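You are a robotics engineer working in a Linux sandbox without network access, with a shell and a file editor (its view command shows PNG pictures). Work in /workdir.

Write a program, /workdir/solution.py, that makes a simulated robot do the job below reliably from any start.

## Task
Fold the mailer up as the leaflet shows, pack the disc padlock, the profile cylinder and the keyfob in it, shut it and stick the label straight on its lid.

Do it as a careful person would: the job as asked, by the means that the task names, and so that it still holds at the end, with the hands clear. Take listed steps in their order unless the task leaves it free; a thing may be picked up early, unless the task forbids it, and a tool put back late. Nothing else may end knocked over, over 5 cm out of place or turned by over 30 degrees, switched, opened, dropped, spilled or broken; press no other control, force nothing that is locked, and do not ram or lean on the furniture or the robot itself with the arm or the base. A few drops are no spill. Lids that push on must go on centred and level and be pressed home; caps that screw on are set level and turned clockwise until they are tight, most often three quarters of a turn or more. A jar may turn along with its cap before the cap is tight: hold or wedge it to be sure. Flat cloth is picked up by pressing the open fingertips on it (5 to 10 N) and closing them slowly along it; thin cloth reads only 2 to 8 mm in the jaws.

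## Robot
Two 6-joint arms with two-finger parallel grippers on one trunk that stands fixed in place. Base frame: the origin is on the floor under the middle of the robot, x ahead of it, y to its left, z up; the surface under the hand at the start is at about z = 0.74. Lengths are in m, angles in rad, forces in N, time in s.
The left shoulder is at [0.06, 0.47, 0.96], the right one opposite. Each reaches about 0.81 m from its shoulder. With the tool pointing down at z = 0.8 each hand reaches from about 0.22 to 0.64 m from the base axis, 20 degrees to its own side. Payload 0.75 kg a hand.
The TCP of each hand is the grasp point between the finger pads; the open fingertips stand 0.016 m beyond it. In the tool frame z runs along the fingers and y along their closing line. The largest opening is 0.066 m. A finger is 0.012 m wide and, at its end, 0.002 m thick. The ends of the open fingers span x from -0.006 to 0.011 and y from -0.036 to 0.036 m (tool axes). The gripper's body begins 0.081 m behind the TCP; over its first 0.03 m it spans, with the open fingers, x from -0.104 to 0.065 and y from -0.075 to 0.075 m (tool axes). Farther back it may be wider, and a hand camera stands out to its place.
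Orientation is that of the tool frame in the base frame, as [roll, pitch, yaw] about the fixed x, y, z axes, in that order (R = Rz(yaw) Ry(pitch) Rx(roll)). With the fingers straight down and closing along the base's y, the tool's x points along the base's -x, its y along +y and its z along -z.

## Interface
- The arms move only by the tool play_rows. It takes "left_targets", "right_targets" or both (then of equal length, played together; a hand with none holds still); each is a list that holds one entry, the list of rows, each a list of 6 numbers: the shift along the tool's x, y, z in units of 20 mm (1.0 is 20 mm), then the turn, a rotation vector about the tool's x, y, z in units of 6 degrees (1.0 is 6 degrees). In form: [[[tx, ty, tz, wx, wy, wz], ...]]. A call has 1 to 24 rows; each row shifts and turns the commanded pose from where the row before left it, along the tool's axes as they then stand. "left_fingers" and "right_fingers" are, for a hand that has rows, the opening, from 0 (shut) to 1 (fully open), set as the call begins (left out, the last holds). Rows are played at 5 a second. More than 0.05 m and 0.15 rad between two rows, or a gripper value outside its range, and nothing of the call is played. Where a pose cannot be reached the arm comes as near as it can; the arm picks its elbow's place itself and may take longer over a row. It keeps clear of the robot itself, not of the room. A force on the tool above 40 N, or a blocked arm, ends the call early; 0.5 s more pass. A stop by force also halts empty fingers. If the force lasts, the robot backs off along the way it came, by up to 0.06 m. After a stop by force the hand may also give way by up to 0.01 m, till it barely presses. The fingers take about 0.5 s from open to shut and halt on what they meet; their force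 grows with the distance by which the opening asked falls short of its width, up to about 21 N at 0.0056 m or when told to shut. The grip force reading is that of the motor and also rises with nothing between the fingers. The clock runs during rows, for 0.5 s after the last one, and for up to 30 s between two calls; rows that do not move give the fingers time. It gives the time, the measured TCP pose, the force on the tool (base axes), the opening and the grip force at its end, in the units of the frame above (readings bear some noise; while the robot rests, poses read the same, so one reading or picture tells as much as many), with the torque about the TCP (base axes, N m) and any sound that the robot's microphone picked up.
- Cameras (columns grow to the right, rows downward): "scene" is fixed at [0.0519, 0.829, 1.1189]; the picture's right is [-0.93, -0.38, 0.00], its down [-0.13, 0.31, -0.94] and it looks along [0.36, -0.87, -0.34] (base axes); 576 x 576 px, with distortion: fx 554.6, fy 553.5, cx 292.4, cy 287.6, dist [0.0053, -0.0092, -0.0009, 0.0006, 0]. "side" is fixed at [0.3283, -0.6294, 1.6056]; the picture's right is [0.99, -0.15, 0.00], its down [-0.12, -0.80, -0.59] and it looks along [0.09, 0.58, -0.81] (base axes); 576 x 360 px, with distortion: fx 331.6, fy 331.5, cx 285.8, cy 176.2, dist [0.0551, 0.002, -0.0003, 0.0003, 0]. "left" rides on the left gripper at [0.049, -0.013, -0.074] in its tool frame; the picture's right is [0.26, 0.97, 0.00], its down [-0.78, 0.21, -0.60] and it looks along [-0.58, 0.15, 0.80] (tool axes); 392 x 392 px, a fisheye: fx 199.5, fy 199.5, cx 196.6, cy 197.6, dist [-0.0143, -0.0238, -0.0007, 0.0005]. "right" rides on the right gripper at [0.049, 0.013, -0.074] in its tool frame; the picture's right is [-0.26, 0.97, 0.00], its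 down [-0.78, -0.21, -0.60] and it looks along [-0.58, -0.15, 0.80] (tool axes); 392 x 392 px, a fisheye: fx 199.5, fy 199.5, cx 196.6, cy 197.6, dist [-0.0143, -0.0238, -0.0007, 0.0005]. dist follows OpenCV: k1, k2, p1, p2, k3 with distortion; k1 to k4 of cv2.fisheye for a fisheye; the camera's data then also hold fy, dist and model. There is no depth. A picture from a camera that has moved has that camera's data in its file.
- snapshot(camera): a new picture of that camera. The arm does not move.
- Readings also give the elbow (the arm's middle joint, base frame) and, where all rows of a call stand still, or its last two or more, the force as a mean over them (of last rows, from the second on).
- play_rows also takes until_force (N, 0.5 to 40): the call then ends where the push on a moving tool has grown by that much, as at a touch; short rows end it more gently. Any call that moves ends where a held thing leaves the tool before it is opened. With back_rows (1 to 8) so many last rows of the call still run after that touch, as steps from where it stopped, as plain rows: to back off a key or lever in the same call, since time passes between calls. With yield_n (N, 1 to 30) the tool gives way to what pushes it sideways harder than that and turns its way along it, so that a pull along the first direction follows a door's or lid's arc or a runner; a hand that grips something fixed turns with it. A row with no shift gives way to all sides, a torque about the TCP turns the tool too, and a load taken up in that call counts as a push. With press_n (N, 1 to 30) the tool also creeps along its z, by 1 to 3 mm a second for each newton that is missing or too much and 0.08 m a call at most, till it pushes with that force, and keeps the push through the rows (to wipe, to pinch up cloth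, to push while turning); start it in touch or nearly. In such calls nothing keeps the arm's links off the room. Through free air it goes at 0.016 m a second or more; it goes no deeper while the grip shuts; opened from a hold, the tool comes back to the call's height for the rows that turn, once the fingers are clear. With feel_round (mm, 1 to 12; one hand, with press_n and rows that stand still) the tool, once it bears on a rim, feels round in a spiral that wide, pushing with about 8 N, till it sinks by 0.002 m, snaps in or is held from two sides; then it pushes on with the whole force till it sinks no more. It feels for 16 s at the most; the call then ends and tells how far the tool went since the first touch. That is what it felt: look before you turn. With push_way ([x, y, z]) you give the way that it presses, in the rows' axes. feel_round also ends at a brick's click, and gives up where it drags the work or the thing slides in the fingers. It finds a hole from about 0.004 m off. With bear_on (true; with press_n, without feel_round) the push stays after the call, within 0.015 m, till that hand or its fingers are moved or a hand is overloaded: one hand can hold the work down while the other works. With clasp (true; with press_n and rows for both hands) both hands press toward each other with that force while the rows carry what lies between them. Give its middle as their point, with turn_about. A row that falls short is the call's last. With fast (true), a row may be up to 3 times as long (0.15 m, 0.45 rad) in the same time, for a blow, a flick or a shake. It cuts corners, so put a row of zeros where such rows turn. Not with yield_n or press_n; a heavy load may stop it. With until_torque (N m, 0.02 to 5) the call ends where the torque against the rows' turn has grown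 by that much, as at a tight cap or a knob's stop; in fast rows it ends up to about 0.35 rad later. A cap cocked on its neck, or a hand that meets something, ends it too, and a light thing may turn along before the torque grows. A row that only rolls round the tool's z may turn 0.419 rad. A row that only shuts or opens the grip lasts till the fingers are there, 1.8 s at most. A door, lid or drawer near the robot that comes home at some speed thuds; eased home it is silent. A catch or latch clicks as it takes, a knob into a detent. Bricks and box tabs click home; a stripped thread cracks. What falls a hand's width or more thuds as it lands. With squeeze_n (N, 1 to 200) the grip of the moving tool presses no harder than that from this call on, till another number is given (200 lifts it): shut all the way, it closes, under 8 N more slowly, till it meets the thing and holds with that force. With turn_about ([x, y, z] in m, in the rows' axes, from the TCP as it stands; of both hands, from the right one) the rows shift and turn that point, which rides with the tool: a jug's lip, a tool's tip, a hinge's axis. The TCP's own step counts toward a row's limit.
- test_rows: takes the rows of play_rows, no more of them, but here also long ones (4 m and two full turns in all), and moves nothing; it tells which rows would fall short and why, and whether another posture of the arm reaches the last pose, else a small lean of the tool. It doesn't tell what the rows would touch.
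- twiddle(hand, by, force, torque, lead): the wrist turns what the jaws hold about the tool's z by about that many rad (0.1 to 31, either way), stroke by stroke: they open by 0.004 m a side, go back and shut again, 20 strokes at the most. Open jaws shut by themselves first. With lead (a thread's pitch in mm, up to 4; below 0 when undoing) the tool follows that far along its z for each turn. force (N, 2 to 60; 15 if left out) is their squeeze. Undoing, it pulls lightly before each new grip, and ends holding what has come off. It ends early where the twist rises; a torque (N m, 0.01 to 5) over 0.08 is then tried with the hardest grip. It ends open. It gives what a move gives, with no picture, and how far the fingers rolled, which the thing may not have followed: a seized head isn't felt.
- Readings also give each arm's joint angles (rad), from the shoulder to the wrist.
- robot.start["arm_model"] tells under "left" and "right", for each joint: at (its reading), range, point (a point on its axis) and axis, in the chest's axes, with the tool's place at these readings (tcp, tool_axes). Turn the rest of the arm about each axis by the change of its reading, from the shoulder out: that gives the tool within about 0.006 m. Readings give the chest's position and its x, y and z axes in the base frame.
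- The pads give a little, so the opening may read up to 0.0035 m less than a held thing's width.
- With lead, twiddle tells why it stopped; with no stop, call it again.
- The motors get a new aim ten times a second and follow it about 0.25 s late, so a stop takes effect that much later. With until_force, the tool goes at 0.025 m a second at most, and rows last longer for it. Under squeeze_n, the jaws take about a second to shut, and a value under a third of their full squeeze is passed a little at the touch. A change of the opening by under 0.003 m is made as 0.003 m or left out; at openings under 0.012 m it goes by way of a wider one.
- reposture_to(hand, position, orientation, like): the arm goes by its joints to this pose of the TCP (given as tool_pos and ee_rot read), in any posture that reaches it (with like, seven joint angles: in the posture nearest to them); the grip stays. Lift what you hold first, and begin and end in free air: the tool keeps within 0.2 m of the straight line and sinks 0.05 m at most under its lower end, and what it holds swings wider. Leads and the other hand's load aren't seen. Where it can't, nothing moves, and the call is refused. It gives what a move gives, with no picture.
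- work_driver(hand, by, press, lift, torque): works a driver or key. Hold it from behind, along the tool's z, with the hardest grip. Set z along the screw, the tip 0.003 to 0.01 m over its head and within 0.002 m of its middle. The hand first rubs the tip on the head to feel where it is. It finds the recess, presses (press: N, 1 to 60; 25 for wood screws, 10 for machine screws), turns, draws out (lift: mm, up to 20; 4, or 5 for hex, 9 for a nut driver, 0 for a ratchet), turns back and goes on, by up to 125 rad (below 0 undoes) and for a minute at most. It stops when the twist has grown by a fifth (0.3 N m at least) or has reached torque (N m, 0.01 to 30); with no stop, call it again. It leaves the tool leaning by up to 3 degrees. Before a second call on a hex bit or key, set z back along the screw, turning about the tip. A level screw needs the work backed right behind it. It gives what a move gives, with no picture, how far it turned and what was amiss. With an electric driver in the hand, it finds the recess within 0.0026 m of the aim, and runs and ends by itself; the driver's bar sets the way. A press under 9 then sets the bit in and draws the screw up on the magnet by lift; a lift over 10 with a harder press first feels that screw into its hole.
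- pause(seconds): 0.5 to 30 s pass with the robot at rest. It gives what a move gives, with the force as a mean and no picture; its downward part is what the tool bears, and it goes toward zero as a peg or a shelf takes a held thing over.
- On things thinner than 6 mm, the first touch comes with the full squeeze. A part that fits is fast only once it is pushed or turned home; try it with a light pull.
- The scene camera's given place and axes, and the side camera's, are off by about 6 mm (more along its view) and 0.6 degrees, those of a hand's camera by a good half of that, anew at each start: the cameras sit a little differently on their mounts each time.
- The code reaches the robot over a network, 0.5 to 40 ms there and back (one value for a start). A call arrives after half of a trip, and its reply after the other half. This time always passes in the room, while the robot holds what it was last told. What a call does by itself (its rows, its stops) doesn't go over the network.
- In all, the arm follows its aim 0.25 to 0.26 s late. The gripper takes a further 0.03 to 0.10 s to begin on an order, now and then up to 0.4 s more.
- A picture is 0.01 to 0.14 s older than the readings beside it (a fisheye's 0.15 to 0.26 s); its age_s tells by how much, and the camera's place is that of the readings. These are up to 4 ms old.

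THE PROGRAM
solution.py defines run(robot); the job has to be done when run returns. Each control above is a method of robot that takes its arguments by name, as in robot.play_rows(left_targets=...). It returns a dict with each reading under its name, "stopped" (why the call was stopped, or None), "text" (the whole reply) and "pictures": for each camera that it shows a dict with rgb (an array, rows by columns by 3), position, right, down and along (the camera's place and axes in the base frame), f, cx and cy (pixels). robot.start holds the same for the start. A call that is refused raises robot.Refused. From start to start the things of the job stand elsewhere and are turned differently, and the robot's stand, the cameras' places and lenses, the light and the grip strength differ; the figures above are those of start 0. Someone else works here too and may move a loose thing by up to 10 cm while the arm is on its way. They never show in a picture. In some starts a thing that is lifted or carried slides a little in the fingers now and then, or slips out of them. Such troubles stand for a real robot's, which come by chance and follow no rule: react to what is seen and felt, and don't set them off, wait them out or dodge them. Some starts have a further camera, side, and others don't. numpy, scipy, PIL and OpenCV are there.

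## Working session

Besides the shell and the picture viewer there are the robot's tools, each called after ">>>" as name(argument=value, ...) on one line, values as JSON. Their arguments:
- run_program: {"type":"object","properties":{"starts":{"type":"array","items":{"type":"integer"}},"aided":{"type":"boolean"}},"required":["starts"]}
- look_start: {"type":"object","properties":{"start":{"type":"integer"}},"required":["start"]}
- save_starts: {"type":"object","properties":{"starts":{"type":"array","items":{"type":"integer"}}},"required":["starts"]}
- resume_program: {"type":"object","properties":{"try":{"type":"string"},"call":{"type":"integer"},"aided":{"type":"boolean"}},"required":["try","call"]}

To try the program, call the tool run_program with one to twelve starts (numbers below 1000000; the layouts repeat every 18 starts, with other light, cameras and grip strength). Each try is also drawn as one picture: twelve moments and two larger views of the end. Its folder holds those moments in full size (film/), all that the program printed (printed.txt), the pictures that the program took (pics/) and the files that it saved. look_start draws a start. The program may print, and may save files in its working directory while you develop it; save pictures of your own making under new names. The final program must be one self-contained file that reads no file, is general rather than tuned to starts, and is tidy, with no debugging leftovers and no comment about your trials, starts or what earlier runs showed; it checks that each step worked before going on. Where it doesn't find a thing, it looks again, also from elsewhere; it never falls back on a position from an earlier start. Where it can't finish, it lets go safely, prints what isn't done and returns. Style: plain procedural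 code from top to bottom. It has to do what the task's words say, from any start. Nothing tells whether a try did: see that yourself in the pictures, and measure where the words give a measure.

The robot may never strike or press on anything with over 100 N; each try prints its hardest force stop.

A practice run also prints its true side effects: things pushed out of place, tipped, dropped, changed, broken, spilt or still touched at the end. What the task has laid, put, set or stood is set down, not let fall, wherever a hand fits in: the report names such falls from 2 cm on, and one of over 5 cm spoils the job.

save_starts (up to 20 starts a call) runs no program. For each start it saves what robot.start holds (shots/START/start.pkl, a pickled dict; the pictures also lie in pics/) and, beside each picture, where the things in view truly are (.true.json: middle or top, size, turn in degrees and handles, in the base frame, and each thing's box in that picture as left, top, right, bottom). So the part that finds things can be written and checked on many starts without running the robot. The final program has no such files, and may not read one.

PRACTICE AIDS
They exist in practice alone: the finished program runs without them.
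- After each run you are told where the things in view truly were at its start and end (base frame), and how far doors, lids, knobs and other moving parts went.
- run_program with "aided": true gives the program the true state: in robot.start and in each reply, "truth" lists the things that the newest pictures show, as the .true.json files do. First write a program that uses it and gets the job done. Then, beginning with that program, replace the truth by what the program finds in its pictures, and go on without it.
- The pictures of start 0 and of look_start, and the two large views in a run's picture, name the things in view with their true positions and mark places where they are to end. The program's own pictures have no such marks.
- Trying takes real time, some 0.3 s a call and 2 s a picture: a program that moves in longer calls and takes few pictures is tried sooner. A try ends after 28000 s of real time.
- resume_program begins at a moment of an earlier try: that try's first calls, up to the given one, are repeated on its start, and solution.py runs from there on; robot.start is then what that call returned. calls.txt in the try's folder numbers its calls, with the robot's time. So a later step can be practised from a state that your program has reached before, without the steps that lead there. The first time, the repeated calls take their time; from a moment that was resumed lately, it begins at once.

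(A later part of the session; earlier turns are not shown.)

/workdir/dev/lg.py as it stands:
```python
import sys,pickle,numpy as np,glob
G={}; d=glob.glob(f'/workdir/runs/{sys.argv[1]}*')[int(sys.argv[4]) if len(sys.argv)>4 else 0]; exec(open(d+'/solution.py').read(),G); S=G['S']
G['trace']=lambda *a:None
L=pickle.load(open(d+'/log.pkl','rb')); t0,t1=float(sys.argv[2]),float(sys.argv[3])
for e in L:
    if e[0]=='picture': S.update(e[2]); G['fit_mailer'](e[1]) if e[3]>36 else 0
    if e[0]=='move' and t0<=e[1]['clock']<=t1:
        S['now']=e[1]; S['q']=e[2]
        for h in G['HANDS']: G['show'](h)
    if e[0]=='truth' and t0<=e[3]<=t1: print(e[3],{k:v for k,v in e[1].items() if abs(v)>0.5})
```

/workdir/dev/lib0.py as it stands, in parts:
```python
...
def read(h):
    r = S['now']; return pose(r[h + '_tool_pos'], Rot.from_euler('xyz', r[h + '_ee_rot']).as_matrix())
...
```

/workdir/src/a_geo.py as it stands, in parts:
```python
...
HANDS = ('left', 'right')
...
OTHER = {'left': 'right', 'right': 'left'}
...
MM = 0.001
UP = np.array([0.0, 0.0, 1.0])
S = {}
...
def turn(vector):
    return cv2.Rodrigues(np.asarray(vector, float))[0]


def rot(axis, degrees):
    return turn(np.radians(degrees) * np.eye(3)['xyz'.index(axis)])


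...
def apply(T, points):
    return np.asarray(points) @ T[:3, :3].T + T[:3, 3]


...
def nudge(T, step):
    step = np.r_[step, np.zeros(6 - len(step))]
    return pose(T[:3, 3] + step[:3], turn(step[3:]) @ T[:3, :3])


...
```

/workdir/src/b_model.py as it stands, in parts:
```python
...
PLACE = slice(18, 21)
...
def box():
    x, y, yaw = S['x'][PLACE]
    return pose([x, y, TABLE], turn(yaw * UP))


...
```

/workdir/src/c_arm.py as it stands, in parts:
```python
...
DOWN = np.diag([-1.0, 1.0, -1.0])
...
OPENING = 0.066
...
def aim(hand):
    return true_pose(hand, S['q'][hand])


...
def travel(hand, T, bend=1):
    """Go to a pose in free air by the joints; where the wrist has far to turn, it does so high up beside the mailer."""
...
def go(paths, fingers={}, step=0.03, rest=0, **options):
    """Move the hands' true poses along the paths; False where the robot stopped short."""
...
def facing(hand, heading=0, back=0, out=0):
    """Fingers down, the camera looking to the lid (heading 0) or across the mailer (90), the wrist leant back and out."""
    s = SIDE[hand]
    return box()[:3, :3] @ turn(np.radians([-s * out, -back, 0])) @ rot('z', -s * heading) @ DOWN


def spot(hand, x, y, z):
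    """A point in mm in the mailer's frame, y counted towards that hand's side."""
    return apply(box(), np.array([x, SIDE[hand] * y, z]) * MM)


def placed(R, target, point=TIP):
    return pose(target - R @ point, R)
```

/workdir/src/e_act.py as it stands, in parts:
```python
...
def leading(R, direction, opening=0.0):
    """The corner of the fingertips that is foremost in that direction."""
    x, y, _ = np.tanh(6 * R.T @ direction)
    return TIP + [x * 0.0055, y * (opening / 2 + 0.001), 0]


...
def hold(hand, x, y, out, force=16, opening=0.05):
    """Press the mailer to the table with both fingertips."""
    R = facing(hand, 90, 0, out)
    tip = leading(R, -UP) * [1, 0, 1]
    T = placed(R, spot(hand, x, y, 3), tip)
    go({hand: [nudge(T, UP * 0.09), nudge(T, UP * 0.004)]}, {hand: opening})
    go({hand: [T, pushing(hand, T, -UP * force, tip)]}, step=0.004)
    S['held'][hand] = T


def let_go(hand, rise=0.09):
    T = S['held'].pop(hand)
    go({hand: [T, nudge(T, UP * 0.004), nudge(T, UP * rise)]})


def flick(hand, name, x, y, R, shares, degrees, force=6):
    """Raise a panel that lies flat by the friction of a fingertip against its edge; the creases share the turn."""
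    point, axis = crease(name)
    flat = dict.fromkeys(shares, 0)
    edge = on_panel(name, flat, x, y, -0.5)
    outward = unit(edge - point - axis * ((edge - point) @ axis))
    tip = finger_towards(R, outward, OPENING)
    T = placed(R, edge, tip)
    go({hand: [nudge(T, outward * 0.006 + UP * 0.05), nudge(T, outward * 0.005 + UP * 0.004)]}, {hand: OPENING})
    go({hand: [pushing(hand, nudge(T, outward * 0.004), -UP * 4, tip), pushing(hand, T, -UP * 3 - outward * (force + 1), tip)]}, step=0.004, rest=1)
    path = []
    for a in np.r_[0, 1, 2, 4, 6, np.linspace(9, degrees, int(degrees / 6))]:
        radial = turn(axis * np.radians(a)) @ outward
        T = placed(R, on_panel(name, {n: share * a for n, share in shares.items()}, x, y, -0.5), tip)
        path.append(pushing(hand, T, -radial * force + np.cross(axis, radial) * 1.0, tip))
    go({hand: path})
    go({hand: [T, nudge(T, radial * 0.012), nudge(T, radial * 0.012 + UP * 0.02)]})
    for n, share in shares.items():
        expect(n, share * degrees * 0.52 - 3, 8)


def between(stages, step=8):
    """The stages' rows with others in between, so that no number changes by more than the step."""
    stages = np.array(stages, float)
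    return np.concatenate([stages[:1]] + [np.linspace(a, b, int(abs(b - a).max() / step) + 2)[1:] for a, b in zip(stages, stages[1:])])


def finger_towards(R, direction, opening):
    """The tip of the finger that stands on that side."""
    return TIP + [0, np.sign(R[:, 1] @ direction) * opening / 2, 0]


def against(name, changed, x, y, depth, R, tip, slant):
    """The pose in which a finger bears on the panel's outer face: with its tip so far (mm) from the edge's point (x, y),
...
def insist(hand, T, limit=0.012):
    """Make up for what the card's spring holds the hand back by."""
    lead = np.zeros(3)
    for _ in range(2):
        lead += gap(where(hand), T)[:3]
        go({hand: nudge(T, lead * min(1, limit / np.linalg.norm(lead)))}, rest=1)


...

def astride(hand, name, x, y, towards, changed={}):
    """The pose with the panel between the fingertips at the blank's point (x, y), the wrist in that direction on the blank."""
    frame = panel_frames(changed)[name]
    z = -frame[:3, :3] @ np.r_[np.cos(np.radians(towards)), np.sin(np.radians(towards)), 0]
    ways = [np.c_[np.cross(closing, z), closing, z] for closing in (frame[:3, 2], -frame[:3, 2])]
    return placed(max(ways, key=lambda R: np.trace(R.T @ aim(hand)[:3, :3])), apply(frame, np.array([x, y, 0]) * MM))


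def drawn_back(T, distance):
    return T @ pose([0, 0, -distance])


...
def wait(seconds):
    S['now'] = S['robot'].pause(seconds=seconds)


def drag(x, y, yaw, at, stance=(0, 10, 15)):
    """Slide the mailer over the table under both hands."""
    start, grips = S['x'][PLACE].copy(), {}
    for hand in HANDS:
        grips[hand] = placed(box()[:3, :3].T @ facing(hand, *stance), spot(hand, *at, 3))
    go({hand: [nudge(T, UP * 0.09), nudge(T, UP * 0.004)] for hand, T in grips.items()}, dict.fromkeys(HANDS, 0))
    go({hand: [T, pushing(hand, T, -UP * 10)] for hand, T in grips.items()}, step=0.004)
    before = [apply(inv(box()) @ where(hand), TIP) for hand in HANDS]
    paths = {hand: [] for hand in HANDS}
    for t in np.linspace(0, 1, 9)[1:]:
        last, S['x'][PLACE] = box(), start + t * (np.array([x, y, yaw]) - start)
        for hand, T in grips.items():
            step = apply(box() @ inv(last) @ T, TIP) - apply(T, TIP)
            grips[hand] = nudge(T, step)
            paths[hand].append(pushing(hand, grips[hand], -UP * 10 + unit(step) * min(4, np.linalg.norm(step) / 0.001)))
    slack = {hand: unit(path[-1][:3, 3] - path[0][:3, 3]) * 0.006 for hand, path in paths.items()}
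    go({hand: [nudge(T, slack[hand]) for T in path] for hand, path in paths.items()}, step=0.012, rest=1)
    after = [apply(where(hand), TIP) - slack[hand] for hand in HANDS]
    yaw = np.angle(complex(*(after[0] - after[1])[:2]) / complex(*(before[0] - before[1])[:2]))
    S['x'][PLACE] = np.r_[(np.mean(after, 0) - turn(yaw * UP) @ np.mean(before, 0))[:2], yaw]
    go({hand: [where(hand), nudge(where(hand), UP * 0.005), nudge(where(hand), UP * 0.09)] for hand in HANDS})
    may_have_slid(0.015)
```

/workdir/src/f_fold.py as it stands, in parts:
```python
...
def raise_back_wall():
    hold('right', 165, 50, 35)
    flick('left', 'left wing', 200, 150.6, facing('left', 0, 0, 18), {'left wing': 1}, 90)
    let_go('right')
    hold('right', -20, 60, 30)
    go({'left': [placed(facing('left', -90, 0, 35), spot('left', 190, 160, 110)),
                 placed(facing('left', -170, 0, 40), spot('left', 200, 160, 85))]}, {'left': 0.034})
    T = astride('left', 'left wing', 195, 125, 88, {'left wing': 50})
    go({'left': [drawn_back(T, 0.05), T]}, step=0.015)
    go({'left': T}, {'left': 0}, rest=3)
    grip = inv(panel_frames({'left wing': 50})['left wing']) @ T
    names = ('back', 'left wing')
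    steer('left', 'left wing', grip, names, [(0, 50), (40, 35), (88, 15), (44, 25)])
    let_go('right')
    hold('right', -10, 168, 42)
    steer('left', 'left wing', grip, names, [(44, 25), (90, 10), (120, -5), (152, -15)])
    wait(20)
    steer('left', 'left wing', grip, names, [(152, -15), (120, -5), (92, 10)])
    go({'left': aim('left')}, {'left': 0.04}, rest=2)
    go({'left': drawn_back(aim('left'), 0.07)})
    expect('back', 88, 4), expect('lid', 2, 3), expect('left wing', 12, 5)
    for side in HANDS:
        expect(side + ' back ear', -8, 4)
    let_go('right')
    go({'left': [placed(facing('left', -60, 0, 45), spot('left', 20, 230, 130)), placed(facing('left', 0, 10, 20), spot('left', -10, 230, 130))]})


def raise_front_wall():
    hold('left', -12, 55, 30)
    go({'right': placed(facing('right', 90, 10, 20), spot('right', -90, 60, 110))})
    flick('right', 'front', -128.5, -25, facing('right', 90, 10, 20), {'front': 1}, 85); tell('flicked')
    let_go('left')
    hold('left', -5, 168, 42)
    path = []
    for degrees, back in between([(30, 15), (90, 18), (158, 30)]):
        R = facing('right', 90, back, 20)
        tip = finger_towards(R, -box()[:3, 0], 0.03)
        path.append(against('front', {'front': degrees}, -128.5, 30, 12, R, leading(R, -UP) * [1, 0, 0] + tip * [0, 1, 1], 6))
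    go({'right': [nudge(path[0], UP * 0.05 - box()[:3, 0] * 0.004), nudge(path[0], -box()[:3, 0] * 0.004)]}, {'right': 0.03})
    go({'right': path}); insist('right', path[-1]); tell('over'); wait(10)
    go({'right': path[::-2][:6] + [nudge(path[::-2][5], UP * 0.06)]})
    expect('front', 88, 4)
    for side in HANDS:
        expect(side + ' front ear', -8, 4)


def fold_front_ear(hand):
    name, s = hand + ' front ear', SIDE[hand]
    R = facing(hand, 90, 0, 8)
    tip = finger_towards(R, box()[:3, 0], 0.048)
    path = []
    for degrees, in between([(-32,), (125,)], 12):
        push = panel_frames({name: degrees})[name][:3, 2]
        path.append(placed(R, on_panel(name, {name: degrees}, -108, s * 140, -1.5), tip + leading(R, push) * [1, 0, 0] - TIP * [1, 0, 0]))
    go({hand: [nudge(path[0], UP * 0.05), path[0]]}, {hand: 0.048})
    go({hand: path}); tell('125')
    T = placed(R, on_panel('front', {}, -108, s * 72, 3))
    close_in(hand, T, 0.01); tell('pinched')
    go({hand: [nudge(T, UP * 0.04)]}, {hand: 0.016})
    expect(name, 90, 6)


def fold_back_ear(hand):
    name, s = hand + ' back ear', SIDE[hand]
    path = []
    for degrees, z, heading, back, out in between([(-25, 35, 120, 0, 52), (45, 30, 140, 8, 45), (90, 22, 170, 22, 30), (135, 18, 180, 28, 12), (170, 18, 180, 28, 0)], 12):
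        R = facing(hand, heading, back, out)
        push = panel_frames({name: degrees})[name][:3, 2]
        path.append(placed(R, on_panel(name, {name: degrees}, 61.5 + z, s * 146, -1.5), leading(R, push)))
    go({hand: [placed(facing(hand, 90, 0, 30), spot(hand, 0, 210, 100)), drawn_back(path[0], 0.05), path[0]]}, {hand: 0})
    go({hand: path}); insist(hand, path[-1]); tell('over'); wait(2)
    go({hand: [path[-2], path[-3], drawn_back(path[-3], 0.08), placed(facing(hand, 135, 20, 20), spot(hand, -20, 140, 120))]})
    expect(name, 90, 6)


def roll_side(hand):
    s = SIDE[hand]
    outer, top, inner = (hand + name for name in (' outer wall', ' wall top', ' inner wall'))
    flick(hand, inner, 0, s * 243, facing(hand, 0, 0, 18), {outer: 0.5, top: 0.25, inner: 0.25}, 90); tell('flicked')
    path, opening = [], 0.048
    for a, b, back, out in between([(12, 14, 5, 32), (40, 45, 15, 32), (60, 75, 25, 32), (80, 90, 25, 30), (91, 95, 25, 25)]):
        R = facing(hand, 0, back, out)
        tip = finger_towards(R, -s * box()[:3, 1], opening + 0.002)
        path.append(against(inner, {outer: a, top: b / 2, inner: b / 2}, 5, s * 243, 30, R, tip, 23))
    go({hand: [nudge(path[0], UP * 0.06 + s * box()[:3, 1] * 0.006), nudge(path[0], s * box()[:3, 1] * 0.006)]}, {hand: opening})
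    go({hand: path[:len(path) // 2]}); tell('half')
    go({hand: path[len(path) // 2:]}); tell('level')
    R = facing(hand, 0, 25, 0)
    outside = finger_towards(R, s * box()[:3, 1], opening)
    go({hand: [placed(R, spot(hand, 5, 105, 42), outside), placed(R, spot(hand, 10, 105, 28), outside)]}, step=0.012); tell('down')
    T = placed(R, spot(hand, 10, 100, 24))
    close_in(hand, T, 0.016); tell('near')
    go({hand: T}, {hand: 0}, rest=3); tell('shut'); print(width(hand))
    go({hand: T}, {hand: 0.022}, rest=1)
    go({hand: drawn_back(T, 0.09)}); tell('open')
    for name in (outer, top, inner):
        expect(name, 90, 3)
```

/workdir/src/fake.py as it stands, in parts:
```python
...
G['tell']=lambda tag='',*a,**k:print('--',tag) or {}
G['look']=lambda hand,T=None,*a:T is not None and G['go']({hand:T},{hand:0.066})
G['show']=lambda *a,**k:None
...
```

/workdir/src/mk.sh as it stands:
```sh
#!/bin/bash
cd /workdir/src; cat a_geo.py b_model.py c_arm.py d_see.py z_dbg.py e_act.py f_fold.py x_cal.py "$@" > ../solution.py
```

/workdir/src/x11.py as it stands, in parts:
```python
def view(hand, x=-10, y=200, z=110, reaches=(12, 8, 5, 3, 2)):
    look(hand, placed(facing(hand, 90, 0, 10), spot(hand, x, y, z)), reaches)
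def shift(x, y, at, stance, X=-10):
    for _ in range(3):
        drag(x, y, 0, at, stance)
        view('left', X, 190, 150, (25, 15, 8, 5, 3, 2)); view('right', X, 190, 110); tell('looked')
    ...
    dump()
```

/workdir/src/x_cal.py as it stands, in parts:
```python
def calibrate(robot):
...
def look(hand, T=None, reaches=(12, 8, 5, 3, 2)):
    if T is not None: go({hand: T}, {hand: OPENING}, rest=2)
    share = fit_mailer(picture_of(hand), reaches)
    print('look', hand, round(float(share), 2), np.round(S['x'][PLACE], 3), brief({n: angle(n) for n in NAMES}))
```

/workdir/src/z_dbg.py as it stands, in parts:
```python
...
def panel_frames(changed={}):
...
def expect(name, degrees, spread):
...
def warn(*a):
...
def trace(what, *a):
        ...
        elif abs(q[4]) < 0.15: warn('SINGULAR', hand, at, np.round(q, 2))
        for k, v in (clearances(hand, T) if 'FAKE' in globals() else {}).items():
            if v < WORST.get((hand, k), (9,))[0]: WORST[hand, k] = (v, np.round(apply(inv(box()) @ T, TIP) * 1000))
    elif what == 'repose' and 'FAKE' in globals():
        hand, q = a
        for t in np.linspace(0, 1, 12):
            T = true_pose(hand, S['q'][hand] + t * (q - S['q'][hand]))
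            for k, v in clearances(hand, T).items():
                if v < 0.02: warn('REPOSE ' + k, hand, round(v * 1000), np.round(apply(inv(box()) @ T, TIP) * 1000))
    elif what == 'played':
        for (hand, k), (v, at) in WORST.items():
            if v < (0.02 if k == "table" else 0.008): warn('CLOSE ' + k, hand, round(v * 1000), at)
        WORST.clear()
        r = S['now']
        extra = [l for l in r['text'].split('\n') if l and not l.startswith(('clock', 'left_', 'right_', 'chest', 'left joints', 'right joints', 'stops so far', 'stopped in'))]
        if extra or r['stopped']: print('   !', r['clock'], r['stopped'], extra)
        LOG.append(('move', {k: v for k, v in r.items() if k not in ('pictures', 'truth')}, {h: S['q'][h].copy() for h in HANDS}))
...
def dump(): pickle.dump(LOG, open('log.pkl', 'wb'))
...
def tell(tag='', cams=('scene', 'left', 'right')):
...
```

```bash
cd /workdir/src; python3 - <<'E'
s=open('c_arm.py').read()
s=s.replace("box()[:3, :3] @ turn(np.radians([-s * out, -back, 0])) @ rot('z', -s * heading) @ DOWN","box()[:3, :3] @ rot('x', -s * out) @ rot('y', -back) @ rot('z', -s * heading) @ DOWN")
open('c_arm.py','w').write(s)
E
./mk.sh x11.py; cd ../dev; (python3 p_ear.py left > l.txt 2>&1 &  python3 p_ear.py right > r.txt 2>&1; wait); cat l.txt r.txt
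```

```text
left 0.008869411416129918
(75, 0, 56) [-1.82 -1.    0.99] 25 table 11
(75, 0, 56) [-1.78 -0.99  0.92] 25 table 4
(75, 0, 56) [-1.71 -0.97  0.83] 18 table 0
(75, 7, 56) [-1.43 -0.88  0.62] 15 left wing 0
(75, 14, 48) [-1.18 -0.67  0.5 ] 18 left wing 0
(75, 14, 48) [-1.14 -0.65  0.5 ] 21 left wing 0
(75, 14, 48) [-1.12 -0.63  0.52] 15 left wing 0
(75, 21, 48) [-0.78 -0.61  0.27] 10 left wing 0
(75, 21, 48) [-0.8  -0.59  0.3 ] 9 left wing 0
(75, 28, 48) [-0.49 -0.61  0.07] 9 left wing 0
right 0.015515291715928244
(90, 7, 56) [-1.48 -0.68  0.8 ] 21 right wing 12
(90, 14, 56) [-1.09 -0.62  0.44] 19 table 9
(75, 21, 56) [-0.65 -0.6   0.36] 18 table 4
(60, 28, 48) [-0.16 -0.43  0.22] 22 table 2
(60, 35, 48) [ 0.27 -0.51 -0.1 ] 16 table 0
(45, 42, 40) [ 0.85 -0.5  -0.4 ] 15 table 0
(45, 42, 32) [ 1.29 -0.45 -0.92] 22 table 0
(45, 42, 32) [ 1.36 -0.44 -0.99] 20 table 0
(45, 42, 32) [ 1.42 -0.43 -1.07] 17 table 0
(45, 42, 32) [ 1.46 -0.41 -1.12] 16 table 0
```

```bash
cd /workdir/src; python3 - <<'E'
s=open('e_act.py').read()
s=s.replace('''    go({hand: [nudge(T, UP * 0.09), nudge(T, UP * 0.004)]}, {hand: opening})
''','''    travel(hand, nudge(T, UP * 0.09))
    go({hand: nudge(T, UP * 0.004)}, {hand: opening})
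''')
s=s.replace("    go({hand: [nudge(T, outward * 0.006 + UP * 0.05), nudge(T, outward * 0.005 + UP * 0.004)]}, {hand: OPENING})",
"""    travel(hand, nudge(T, outward * 0.006 + UP * 0.09))
    go({hand: nudge(T, outward * 0.005 + UP * 0.004)}, {hand: OPENING})""")
s=s.replace("""    go({hand: [nudge(T, UP * 0.09), nudge(T, UP * 0.004)] for hand, T in grips.items()}, dict.fromkeys(HANDS, 0))""",
"""        travel(hand, nudge(grips[hand], UP * 0.09))
    go({hand: nudge(T, UP * 0.004) for hand, T in grips.items()}, dict.fromkeys(HANDS, 0))""")
open('e_act.py','w').write(s)
s=open('x_cal.py').read()
s=s.replace("    if T is not None: go({hand: T}, {hand: OPENING}, rest=2)","    if T is not None: travel(hand, T); go({hand: T}, {hand: OPENING}, rest=2)")
open('x_cal.py','w').write(s)
s=open('f_fold.py').read()
s=s.replace("""    go({'left': [placed(facing('left', -90, 0, 35), spot('left', 190, 160, 110)),
                 placed(facing('left', -170, 0, 40), spot('left', 200, 160, 85))]}, {'left': 0.034})
    T = astride('left', 'left wing', 195, 125, 88, {'left wing': 50})
    go({'left': [drawn_back(T, 0.05), T]}, step=0.015)
""","""    T = astride('left wing', 195, 125, 88, {'left wing': 50}, -1)
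    travel('left', drawn_back(T, 0.08))
    go({'left': T}, {'left': 0.034}, step=0.015)
""")
s=s.replace("""    go({'left': [placed(facing('left', -60, 0, 45), spot('left', 20, 230, 130)), placed(facing('left', 0, 10, 20), spot('left', -10, 230, 130))]})
""","")
s=s.replace("go({'left': drawn_back(aim('left'), 0.07)})","go({'left': drawn_back(aim('left'), 0.06)})")
a=s.index("def raise_front_wall"); b=s.index("def fold_front_ear")
s=s[:a]+'''def raise_front_wall():
    hold('left', -5, 170, 42, 20, OPENING)
    flick('right', 'front', -128.5, 65, facing('right', 90, 10, 25), {'front': 1}, 85); tell('flicked')
    path = []
    for degrees, back in between([(30, 15), (90, 18), (156, 30)]):
        R = facing('right', 90, back, 20)
        tip = finger_towards(R, -box()[:3, 0], 0.03)
        path.append(against('front', {'front': degrees}, -128.5, 50, 12, R, leading(R, -UP) * [1, 0, 0] + tip * [0, 1, 1], 6))
    go({'right': [nudge(path[0], UP * 0.06 - box()[:3, 0] * 0.004)]}, {'right': 0.03})
    go({'right': nudge(path[0], -box()[:3, 0] * 0.004)})
    go({'right': path}); insist('right', path[-1]); tell('over'); wait(20)
    go({'right': path[::-2][:6] + [nudge(path[::-2][5], UP * 0.06)]})
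    expect('front', 88, 4)
    for side in HANDS:
        expect(side + ' front ear', -8, 4)


'''+s[b:]
s=s.replace("R = facing(hand, 90, 0, 8)","R = facing(hand, 90, -3, 0)").replace("    go({hand: [nudge(path[0], UP * 0.05), path[0]]}, {hand: 0.048})","    travel(hand, nudge(path[0], UP * 0.07))\n    go({hand: path[0]}, {hand: 0.048})")
s=s.replace("[(-25, 35, 120, 0, 52), (45, 30, 140, 8, 45), (90, 22, 170, 22, 30), (135, 18, 180, 28, 12), (170, 18, 180, 28, 0)]","[(-28, 32, 90, 7, 56), (35, 30, 75, 20, 55), (80, 26, 60, 34, 46), (120, 22, 45, 42, 33), (170, 18, 45, 42, 32)]")
s=s.replace("    go({hand: [placed(facing(hand, 90, 0, 30), spot(hand, 0, 210, 100)), drawn_back(path[0], 0.05), path[0]]}, {hand: 0})","    travel(hand, nudge(drawn_back(path[0], 0.07), UP * 0.04), -1)\n    go({hand: [drawn_back(path[0], 0.03), path[0]]}, {hand: 0})")
s=s.replace(", drawn_back(path[-3], 0.08), placed(facing(hand, 135, 20, 20), spot(hand, -20, 140, 120))]})",", drawn_back(path[-3], 0.11)]})")
s=s.replace("[(12, 14, 5, 32), (40, 45, 15, 32), (60, 75, 25, 32), (80, 90, 25, 30), (91, 95, 25, 25)]","[(12, 14, 0, 32), (40, 45, 0, 32), (60, 75, 3, 32), (80, 90, 5, 30), (91, 95, 5, 25)]").replace("}, 5, s * 243, 30, R","}, -38, s * 243, 30, R")
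s=s.replace("R = facing(hand, 0, 25, 0)","R = facing(hand, 0, 6, 0)").replace("spot(hand, 5, 105, 42)","spot(hand, -38, 105, 42)").replace("spot(hand, 10, 105, 28)","spot(hand, -37, 105, 30)").replace("spot(hand, 10, 100, 24)","spot(hand, -37, 100, 28)")
open('f_fold.py','w').write(s)
s=open('e_act.py').read()
a=s.index("def astride("); b=s.index("def drawn_back(")
s=s[:a]+'''def astride(name, x, y, towards, changed, flip):
    """The pose with the panel between the fingertips at the blank's point (x, y), the wrist in that direction on the blank."""
    frame = panel_frames(changed)[name]
    z, closing = -frame[:3, :3] @ np.r_[np.cos(np.radians(towards)), np.sin(np.radians(towards)), 0], flip * frame[:3, 2]
    return placed(np.c_[np.cross(closing, z), closing, z], apply(frame, np.array([x, y, 0]) * MM))


'''+s[b:]
open('e_act.py','w').write(s)
E
cat > x11.py <<'E'
def view(hand, x=-15, y=200, z=110, reaches=(12, 8, 5, 3, 2)):
    look(hand, placed(facing(hand, 90, -5, 0), spot(hand, x, y, z)), reaches)
def shift(x, y, at, X=-15):
    for _ in range(3):
        drag(x, y, 0, at, (90, 0, 0))
        view('left', X, 190, 150, (25, 15, 8, 5, 3, 2)); view('right', X, 190, 110); tell('looked')
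        if (abs(S['x'][PLACE] - [x, y, 0]) < [0.01, 0.012, 0.07]).all(): break
def run(robot):
    calibrate(robot)
    shift(0.305, 0.05, (95, 135), 110)
    raise_back_wall(); tell('back wall')
    shift(0.38, 0.085, (-20, 150))
    for hand in HANDS:
        hold(OTHER[hand], -15, 170, 42)
        fold_back_ear(hand); tell('back ear')
        let_go(OTHER[hand])
        view(hand)
    raise_front_wall(); tell('front wall')
    view('right')
    for hand in HANDS[::-1]:
        if hand == 'left': hold(OTHER[hand], -5, 168, 42)
        fold_front_ear(hand); tell('front ear')
        view(hand)
        let_go(OTHER[hand])
    hold('right', -20, 150, 42)
    roll_side('left')
    view('left')
    dump()
E
sed -i "s/G\['look'\]=lambda hand,T=None,\*a:T is not None and G\['go'\]({hand:T},{hand:0.066})/G['look']=lambda hand,T=None,*a:T is not None and (G['travel'](hand,T),G['go']({hand:T},{hand:0.066}))/" fake.py
./mk.sh x11.py; time python3 fake.py 12
```

```text
left [1.0, 1.0, 1.0, 1.0]
right [1.0, 1.0, 1.0, 1.0]
-- looked
   62.5 CLOSE feeder right 3 [ -10. -164.   11.]
   63.6 NEAR LIMIT/JUMP left [ 46. 125. 134.] [ 0.3   0.58  2.36  2.    1.46 -3.05] [-0.    0.01  0.   -0.04  0.03 -0.1 ]
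   63.6 UNREACHABLE left [ 35. 125. 132.] 0.0091 [ 0.3   0.59  2.36  1.95  1.48 -3.05]
   68.1 CLOSE table left 16 [-52. 124.  72.]
   88.1 UNREACHABLE left [-55. 125.  71.] 0.0105 [ 0.4   0.63  2.5   1.88  1.33 -3.05]
   88.1 NEAR LIMIT/JUMP left [ 45. 125. 134.] [ 0.31  0.58  2.37  2.02  1.46 -3.05] [ 0.   -0.01 -0.    0.03 -0.01  0.  ]
   93.4 CLOSE slab left 3 [-52. 125.  74.]
   97.8 CLOSE feeder right 3 [ -10. -164.   11.]
-- back wall
   97.8 REPOSE tuck left 9 [ 36. 139. 138.]
   97.8 REPOSE left wing left 8 [ 36. 139. 138.]
   97.8 REPOSE right wing right 19 [  13. -153.  120.]
   97.8 REPOSE tuck right 10 [  35. -171.  142.]
   98.9 CLOSE left wing left -1 [-20. 150.  36.]
   102.3 CLOSE left wing left -1 [-15. 153.   3.]
   102.3 CLOSE right wing right 5 [ -15. -147.    3.]
   103.8 REPOSE left wing left 2 [-15. 153.  93.]
   104.5 REPOSE tuck right 20 [ -15. -147.   93.]
   104.5 REPOSE right wing right 5 [ -15. -147.   93.]
-- looked
-- over
-- back ear
   120.2 REPOSE tuck left 10 [ 80.  66. 222.]
   120.9 REPOSE left wing left 17 [ 15. 136. 136.]
   124.6 CLOSE feeder right 6 [  81. -173.   74.]
-- over
-- back ear
   139.0 REPOSE right wing right 14 [ -15. -176.  107.]
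   139.0 REPOSE lid right 18 [ -19. -127.  102.]
   139.0 REPOSE tuck right 16 [ -19. -127.  102.]
-- flicked
   149.0 CLOSE slab right 0 [-105.   54.   28.]
-- over
-- front wall
   177.0 REPOSE tuck right 17 [-13. -59. 112.]
   177.0 REPOSE lid right 15 [ -9. -83. 111.]
   177.0 REPOSE right wing right 19 [ -9. -83. 111.]
-- 125
-- pinched
-- front ear
   186.7 REPOSE lid right 16 [ -32. -127.  100.]
   186.7 REPOSE tuck right 15 [ -32. -127.  100.]
   186.7 REPOSE right wing right 17 [ -32. -127.  100.]
   191.1 REPOSE left wing left 13 [ 10. 151. 116.]
-- 125
-- pinched
-- front ear
   200.1 REPOSE left wing left 19 [-42. 106.  95.]
   200.1 REPOSE lid left 17 [-33. 130.  99.]
   200.1 REPOSE tuck left 16 [-33. 130.  99.]
-- flicked
-- half
   218.6 CLOSE left wing left -1 [-38.  90.  64.]
-- level
   220.3 CLOSE front left 8 [-37.  81.  30.]
   220.3 CLOSE lid left 5 [-37.  81.  30.]
   220.3 CLOSE tuck left 5 [-37.  81.  30.]
   220.3 CLOSE left front ear left 7 [-37.  81.  30.]
-- down
-- near
-- shut
0.0
-- open
calls 183 time 227.1
real	0m4.439s
user	0m4.575s
sys	0m0.023s
```

```bash
cd /workdir/src; python3 - <<'E'
s=open('f_fold.py').read()
s=s.replace("{'left wing': 50}, -1)","{'left wing': 50}, 1)").replace("(120, -5), (152, -15)]","(120, -10), (152, -28)]").replace("[(152, -15), (120, -5), (92, 10)]","[(152, -28), (120, -10), (92, 5)]").replace("expect('left wing', 12, 5)","expect('left wing', 4, 5)")
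s=s.replace("hold('right', -10, 168, 42)","hold('right', -15, 168, 40)")
s=s.replace("-box()[:3, 0], 0.03)","-box()[:3, 0], 0.05)").replace("{'right': 0.03})","{'right': 0.05})").replace("[(30, 15), (90, 18), (156, 30)]","[(30, 12), (90, 18), (156, 32)]")
s=s.replace("(60, 75, 3, 32), (80, 90, 5, 30), (91, 95, 5, 25)","(60, 75, 5, 32), (80, 90, 8, 30), (91, 95, 8, 25)").replace("R = facing(hand, 0, 6, 0)","R = facing(hand, 0, 8, 0)")
open('f_fold.py','w').write(s)
s=open('x11.py').read()
s=s.replace("x=-15, y=200","x=-25, y=200").replace("X=-15","X=-25").replace("(-20, 150))","(-25, 178))")
open('x11.py','w').write(s)
s=open('z_dbg.py').read()
s=s.replace("if v < 0.02: warn('REPOSE","if v < 0.014: warn('REPOSE")
open('z_dbg.py','w').write(s)
E
./mk.sh x11.py; python3 fake.py 12 | tr '\n' '|' | sed 's/  */ /g'
```

```text
left [1.0, 1.0, 1.0, 1.0]|right [1.0, 1.0, 1.0, 1.0]|-- looked| 62.5 CLOSE feeder right 8 [ -15. -164. 11.]| 95.3 CLOSE feeder right 8 [ -15. -164. 7.]|-- back wall| 95.3 REPOSE tuck left 12 [ 34. 158. 137.]| 95.3 REPOSE left wing left 9 [ 14. 163. 121.]| 99.8 CLOSE left wing left 6 [-20. 181. 3.]| 101.3 CLOSE left wing left 6 [-20. 181. 65.]| 101.3 REPOSE left wing left 13 [-20. 181. 93.]|-- looked|-- over|-- back ear| 117.7 REPOSE tuck left 10 [ 80. 66. 222.]| 122.1 CLOSE feeder right 6 [ 81. -173. 74.]|-- over|-- back ear|-- flicked|-- over|-- front wall| 174.5 REPOSE tuck right 11 [-11. -82. 112.]| 174.5 REPOSE lid right 14 [ -10. -106. 111.]|-- 125|-- pinched|-- front ear| 188.6 REPOSE left wing left 11 [ 10. 151. 116.]|-- 125|-- pinched|-- front ear|-- flicked|-- half|-- level| 217.8 CLOSE front left 7 [-37. 81. 30.]| 217.8 CLOSE left front ear left 7 [-37. 81. 30.]|-- down| 220.6 CLOSE front left 7 [-37. 100. 28.]|-- near|-- shut|0.0| 222.8 CLOSE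 left front ear left 2 [-37. 100. 28.]|-- open|calls 184 time 224.6|
```

>>> run_program(starts=[12], aided=true)

```text
start 12: the program ran to its end; ended at 377 s after 288 calls; force stops 3, the hardest at 55 N; side effects: order box front is still touched; picture: runs/023_start12/film.png
truly, at the start (base frame, m): mailer middle [0.336, 0.004, 0.741], turned -64.0 degrees; disc padlock middle [0.687, 0.405, 0.749], turned -6.0 degrees; mailer inside top [0.34, 0.006, 0.743], turned -64.0 degrees; profile cylinder middle [0.541, 0.304, 0.748], turned 146.0 degrees; keyfob middle [0.681, 0.216, 0.748], turned 13.0 degrees; label middle [0.5, -0.33, 0.815], turned -95.0 degrees; mailer right outer wall middle [0.396, -0.119, 0.741], turned to 0.0 degrees (shut 90.0, open 0.0); mailer front wall middle [0.251, -0.038, 0.741], turned to 0.0 degrees (shut 90.0, open 0.0); mailer left lid wing middle [0.454, 0.192, 0.741], turned to 0.0 degrees (shut 90.0, open 0.0); mailer back wall middle [0.422, 0.046, 0.741], turned to -0.0 degrees (shut 90.0, open 0.0); mailer right front ear middle [0.308, -0.152, 0.741], turned to -0.0 degrees (shut 90.0, open 0.0); mailer right wall top middle [0.412, -0.152, 0.741], turned to 0.0 degrees (shut 90.0, open 0.0); mailer right back ear middle [0.476, -0.07, 0.741], turned to 0.0 degrees (shut 90.0, open 0.0); mailer left back ear middle [0.364, 0.159, 0.741], turned to 0.0 degrees (shut 90.0, open 0.0); mailer right inner wall middle [0.428, -0.185, 0.741], turned to 0.0 degrees (shut 90.0, open 0.0); mailer left outer wall middle [0.276, 0.127, 0.741], turned to 0.0 degrees (shut 90.0, open 0.0)
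truly, at the end (base frame, m): mailer middle [0.419, 0.007, 0.742], turned -78.0 degrees; disc padlock middle [0.687, 0.405, 0.749], turned -6.0 degrees; mailer inside top [0.423, 0.008, 0.743], turned -78.0 degrees; profile cylinder middle [0.541, 0.304, 0.748], turned 146.0 degrees; keyfob middle [0.681, 0.216, 0.748], turned 13.0 degrees; label middle [0.5, -0.33, 0.815], turned -95.0 degrees; mailer right front ear middle [0.352, -0.137, 0.742], turned to 0.0 degrees (shut 90.0, open 0.0); mailer front wall middle [0.326, -0.012, 0.742], turned to -0.0 degrees (shut 90.0, open 0.0); mailer right outer wall middle [0.446, -0.127, 0.741], turned to -0.0 degrees (shut 90.0, open 0.0); mailer right back ear middle [0.481, -0.079, 0.78], turned to 96.9 degrees (shut 90.0, open 0.0); mailer left inner wall middle [0.384, 0.177, 0.819], turned to 4.4 degrees (shut 90.0, open 0.0); mailer right wall top middle [0.454, -0.163, 0.742], turned to 0.3 degrees (shut 90.0, open 0.0); mailer back wall middle [0.488, 0.021, 0.774], turned to 73.9 degrees (shut 90.0, open 0.0); mailer left wall top middle [0.387, 0.161, 0.787], turned to 18.8 degrees (shut 90.0, open 0.0); mailer right inner wall middle [0.461, -0.199, 0.742], turned to -0.0 degrees (shut 90.0, open 0.0); mailer left outer wall middle [0.393, 0.134, 0.763], turned to 39.4 degrees (shut 90.0, open 0.0)
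truly, parts that move: mailer right outer wall turns from 90 (shut) to 0 (open) degrees: 0 at the start, -0.1 to 8.1 on the way, -0 at the end; mailer front wall turns from 90 (shut) to 0 (open) degrees: 0 at the start, 0 to 0 on the way, -0 at the end; mailer left lid wing turns from 90 (shut) to 0 (open) degrees: 0 at the start, -26.6 to 88.5 on the way, 4.8 at the end; mailer back wall turns from 90 (shut) to 0 (open) degrees: -0 at the start, -0 to 84 on the way, 73.9 at the end; mailer right front ear turns from 90 (shut) to 0 (open) degrees: -0 at the start, -0 to 7.6 on the way, 0 at the end; mailer right wall top turns from 90 (shut) to 0 (open) degrees: 0 at the start, 0 to 0.7 on the way, 0.3 at the end; mailer right back ear turns from 90 (shut) to 0 (open) degrees: 0 at the start, -16.7 to 168.8 on the way, 96.9 at the end; mailer left back ear turns from 90 (shut) to 0 (open) degrees: 0 at the start, -16.7 to 168.9 on the way, 97 at the end
0 (-5 1 1 tilt 0) back=83 LBE=-5 LW=5 RBE=-5
look left 0.87 [0.383 0.082 0.065] back=80 lid=9 LBE=-6 LW=4 RBE=-8
look right 0.96 [0.384 0.082 0.065] back=79 lid=10 LBE=-7 LW=-6 RBE=-7
looked t172 (-4 3 0 tilt 0) back=75 LBE=-5 LW=5 RBE=-5
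over t194 (-3 3 0 tilt 0) back=76 lid=2 LBE=169 LW=5 RBE=-5
back ear t198 (-3 3 0 tilt 0) back=75 LBE=98 LW=5 RBE=-5
look left 0.9 [0.384 0.082 0.065] back=79 lid=10 LBE=90 LW=-6 RBE=-7
over t228 (-3 3 0 tilt 0) back=75 lid=2 LBE=97 RBE=169
back ear t233 (-3 3 0 tilt 0) back=76 LBE=97 RBE=97
look right 0.86 [0.384 0.082 0.065] back=79 lid=11 LBE=90 LW=-6 RBE=90
   ! 245.8 stopped in row 8 (left hand): the force on the tool passed its limit at 47 N (the readings are from after the stop); the commanded pose is now the measured one []
flicked t258 (26 9 4 tilt 0) back=75 lid=2 LBE=97 LW=5
over t267 (26 9 4 tilt 0) back=75 lid=2 LBE=97 LW=5 RBE=97
front wall t290 (26 9 4 tilt 0) back=75 lid=2 LBE=97 LW=5
look right 0.1 [0.384 0.082 0.065] back=79 front=82 lid=11 LBE=90 LFE=-8 LW=-7 RBE=90 RFE=-4
125 t298 (26 9 4 tilt 0) back=76 LBE=97 RBE=97
pinched t303 (26 9 4 tilt 0) back=76 LBE=97 RBE=97
front ear t304 (26 9 4 tilt 0) back=76 LBE=97 LW=5 RBE=97
look right 0.11 [0.383 0.082 0.065] back=79 front=81 lid=11 LBE=90 LFE=-9 LW=-7 RBE=89 RFE=91
125 t326 (27 9 4 tilt 0) back=75 LBE=97 RBE=97
pinched t331 (27 9 4 tilt 0) back=75 LBE=97 RBE=97
front ear t332 (27 9 4 tilt 0) back=75 LBE=97 RBE=97
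look left 0.11 [0.384 0.082 0.065] back=79 front=81 lid=10 LBE=90 LFE=88 LW=-7 RBE=89 RFE=92
flicked t353 (26 7 4 tilt 8) back=87 front=-30 LOW=52 LWT=10 LIW=5 LBE=97 LW=5 ROW=8 RBE=97 RFE=8
   ! 356.7 stopped in row 9 (left hand): the force on the tool passed its limit at 40 N (the readings are from after the stop); the commanded pose is now the measured one []
   ! 357.6 stopped in row 3 (left hand): the force on the tool passed its limit at 55 N (the readings are from after the stop); the commanded pose is now the measured one []
half t357 (26 8 4 tilt 0) back=75 LOW=23 LWT=4 RBE=97
level t360 (34 -43 11 tilt 0) back=74 LOW=78 LWT=6 LIW=2 LBE=97 RBE=97
down t362 (36 -73 9 tilt 0) back=75 LOW=77 LWT=15 LIW=7 LBE=97 RBE=97
near t367 (35 -75 8 tilt 0) back=76 LOW=51 LWT=38 LIW=16 LBE=97 RBE=97
shut t369 (35 -75 8 tilt 0) back=76 LOW=51 LWT=38 LIW=15 LBE=97 RBE=97
0.0
open t371 (35 -75 8 tilt 0) back=74 LOW=39 LWT=19 LIW=4 RBE=97
look left 0.05 [0.384 0.082 0.065] back=79 front=81 lid=10 LOW=87 LWT=90 LIW=90 LBE=90 LFE=88 LW=-7 RBE=89 RFE=92
```

```bash
cd /workdir; head -14 runs/023_start12/printed.txt; python3 dev/lg.py 023 238 247 | grep -v '^ r' | cut -c1-150; sed -n 60,125p runs/023_start12/calls.txt | cut -c1-60 | paste - - | cut -c1-130
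```

```text
left [1.0, 0.97, 0.85, 0.98]
right [1.0, 0.99, 0.94, 0.97]
look left 0.98 [0.316 0.044 0.052] 
look right 0.98 [0.316 0.045 0.053] 
looked t54 (-3 2 0 tilt 0) back=-2
look left 0.94 [0.303 0.05  0.008] 
look right 0.97 [0.303 0.05  0.008] 
looked t67 (-4 2 1 tilt 0) back=-2
back wall t150 (-5 1 1 tilt 0) back=83 LBE=-5 LW=5 RBE=-5
look left 0.87 [0.383 0.082 0.065] back=80 lid=9 LBE=-6 LW=4 RBE=-8
look right 0.96 [0.384 0.082 0.065] back=79 lid=10 LBE=-7 LW=-6 RBE=-7
looked t172 (-4 3 0 tilt 0) back=75 LBE=-5 LW=5 RBE=-5
over t194 (-3 3 0 tilt 0) back=76 lid=2 LBE=169 LW=5 RBE=-5
back ear t198 (-3 3 0 tilt 0) back=75 LBE=98 LW=5 RBE=-5
 l t 241.3 tip [-11.3 164.6  99.4] real-aim [ 3.8 -1.1  2.7] [0.1 0.  0.1] F [0.1, 0.1, -5.1] w 0.0499
 l t 243.4 tip [ -6.1 166.1  11.8] real-aim [-1.1  0.1  1.2] [ 0.2  0.2 -0. ] F [-5.1, 3.0, 3.9] w 0.0659
 l t 245.8 tip [ -5.6 166.3   6.8] real-aim [  5.6 -12.   18.7] [-3.3 -1.1 -0.6] F [-0.5, 0.2, 4.0] w 0.0658
60 73.4 s play_rows	61 74.5 s reposture_to
62 76.2 s reposture_to	63 77.6 s reposture_to
64 78.8 s play_rows	65 82.3 s play_rows
66 87.0 s play_rows	67 88.1 s play_rows
68 89.8 s play_rows	69 91.4 s reposture_to
70 92.5 s play_rows	71 94.7 s play_rows
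72 96.2 s reposture_to	73 98.6 s reposture_to
74 100.0 s reposture_to	75 101.7 s play_rows
76 103.2 s play_rows	77 108.8 s play_rows
78 110.6 s play_rows	79 111.8 s reposture_to
80 113.4 s reposture_to	81 114.7 s reposture_to
82 115.8 s play_rows	83 118.0 s play_rows
84 122.6 s play_rows	85 143.1 s pause
86 146.9 s play_rows	87 148.3 s play_rows
88 149.2 s play_rows	89 150.8 s play_rows
90 150.8 s snapshot	91 150.8 s snapshot
92 150.9 s snapshot	93 152.5 s reposture_to
94 155.1 s reposture_to	95 156.4 s reposture_to
96 157.8 s reposture_to	97 159.9 s reposture_to
98 161.1 s reposture_to	99 162.3 s play_rows
100 163.6 s play_rows	101 166.4 s play_rows
102 167.9 s play_rows	103 169.0 s reposture_to
104 170.1 s play_rows	105 170.2 s snapshot
106 171.1 s reposture_to	107 172.2 s play_rows
108 172.3 s snapshot	109 172.4 s snapshot
110 172.4 s snapshot	111 172.5 s snapshot
112 173.8 s reposture_to	113 175.7 s reposture_to
114 176.9 s reposture_to	115 178.0 s play_rows
116 180.3 s play_rows	117 181.4 s reposture_to
118 185.1 s reposture_to	119 186.4 s reposture_to
120 187.7 s play_rows	121 192.3 s play_rows
122 193.2 s play_rows	123 194.2 s play_rows
124 194.2 s snapshot	125 194.2 s snapshot
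```

View /workdir/runs/023_start12/film.png

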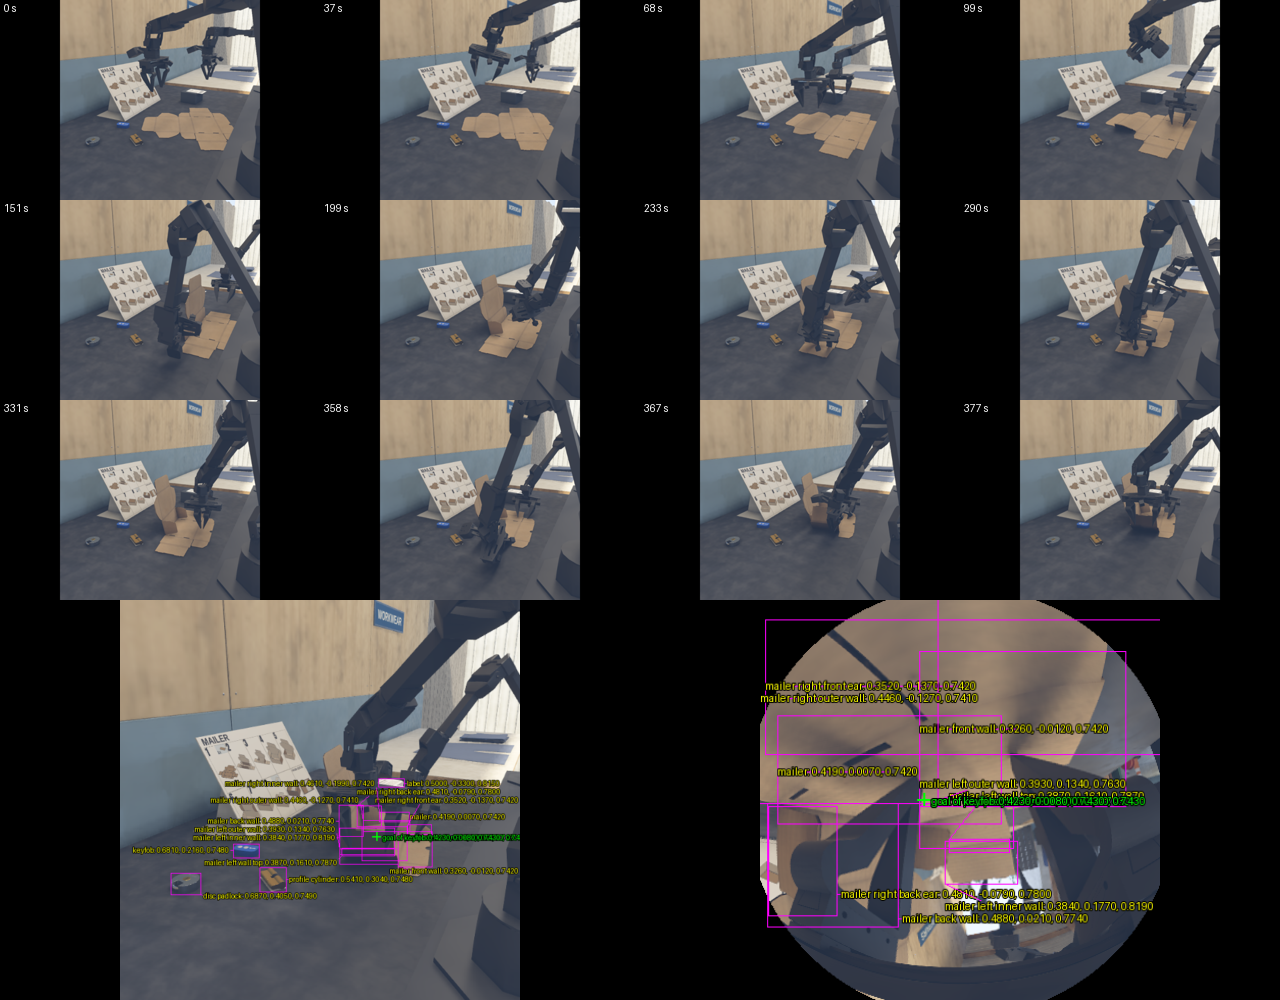

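```bash
cd /workdir; python3 dev/lg.py 023 70 360 | awk '/real-aim/' | python3 -c "
import sys,re
seen=set()
for l in sys.stdin:
    v=[float(x) for x in re.findall(r'-?\d+\.?\d*',l)]
    key=(l[1],round(v[1]/5),round(v[2]/5))
    if (v[3]<12 and v[6]>8 or 122<v[0]<147 and l[1]=='l') and key not in seen: seen.add(key); print(l.strip()[:140])
"; grep -n "def true_joints" -A3 src/c_arm.py | head -0
```

```text
r t 73.4 tip [163.9 -44.8   5.9] real-aim [12.8 13.3 31.8] [ 3.4 -2.7 -0.6] F [9.2, 9.0, 17.8] w 0.0499
r t 94.7 tip [-22.7 -55.2   4.7] real-aim [ 7.2 13.5 20.4] [ 2.6 -1.9 -0.2] F [1.7, 4.4, 16.5] w 0.0499
r t 118.0 tip [ -13.7 -165.     5.6] real-aim [ 4.6 12.9 16.8] [ 2.9 -0.8  0.1] F [-0.4, 0.9, 21.9] w 0.0499
l t 122.6 tip [-45.3 121.9  85.7] real-aim [3.8 0.9 7.7] [-1.5 -1.5 -0.3] F [0.3, 9.1, 9.9] w 0.0021
l t 146.9 tip [ 54.3 125.7 135.3] real-aim [0.3 0.8 0.4] [-0.2 -0.1  0.1] F [-1.8, 2.6, -4.6] w 0.0018
r t 166.4 tip [  61.8 -140.5    2.6] real-aim [-2.7  7.3  8.2] [ 0.1 -0.3  0.5] F [-10.6, -10.0, 16.6] w 0.0
l t 214.6 tip [-15.  167.5   6.3] real-aim [ 4.6 -8.6 14.4] [-2.6 -1.  -0.1] F [-1.4, 0.6, 31.0] w 0.0499
l t 245.8 tip [ -5.6 166.3   6.8] real-aim [  5.6 -12.   18.7] [-3.3 -1.1 -0.6] F [-0.5, 0.2, 4.0] w 0.0658
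r t 317.3 tip [  -3.6 -163.3    5.1] real-aim [ 7.4 11.6 20.3] [ 2.6 -2.6  1.4] F [3.4, 1.5, 20.1] w 0.0499
r t 340.8 tip [ -19.7 -146.1    5.8] real-aim [ 6.2 11.4 21.2] [ 2.5 -1.   0.2] F [-0.5, 1.2, 22.1] w 0.0499
```

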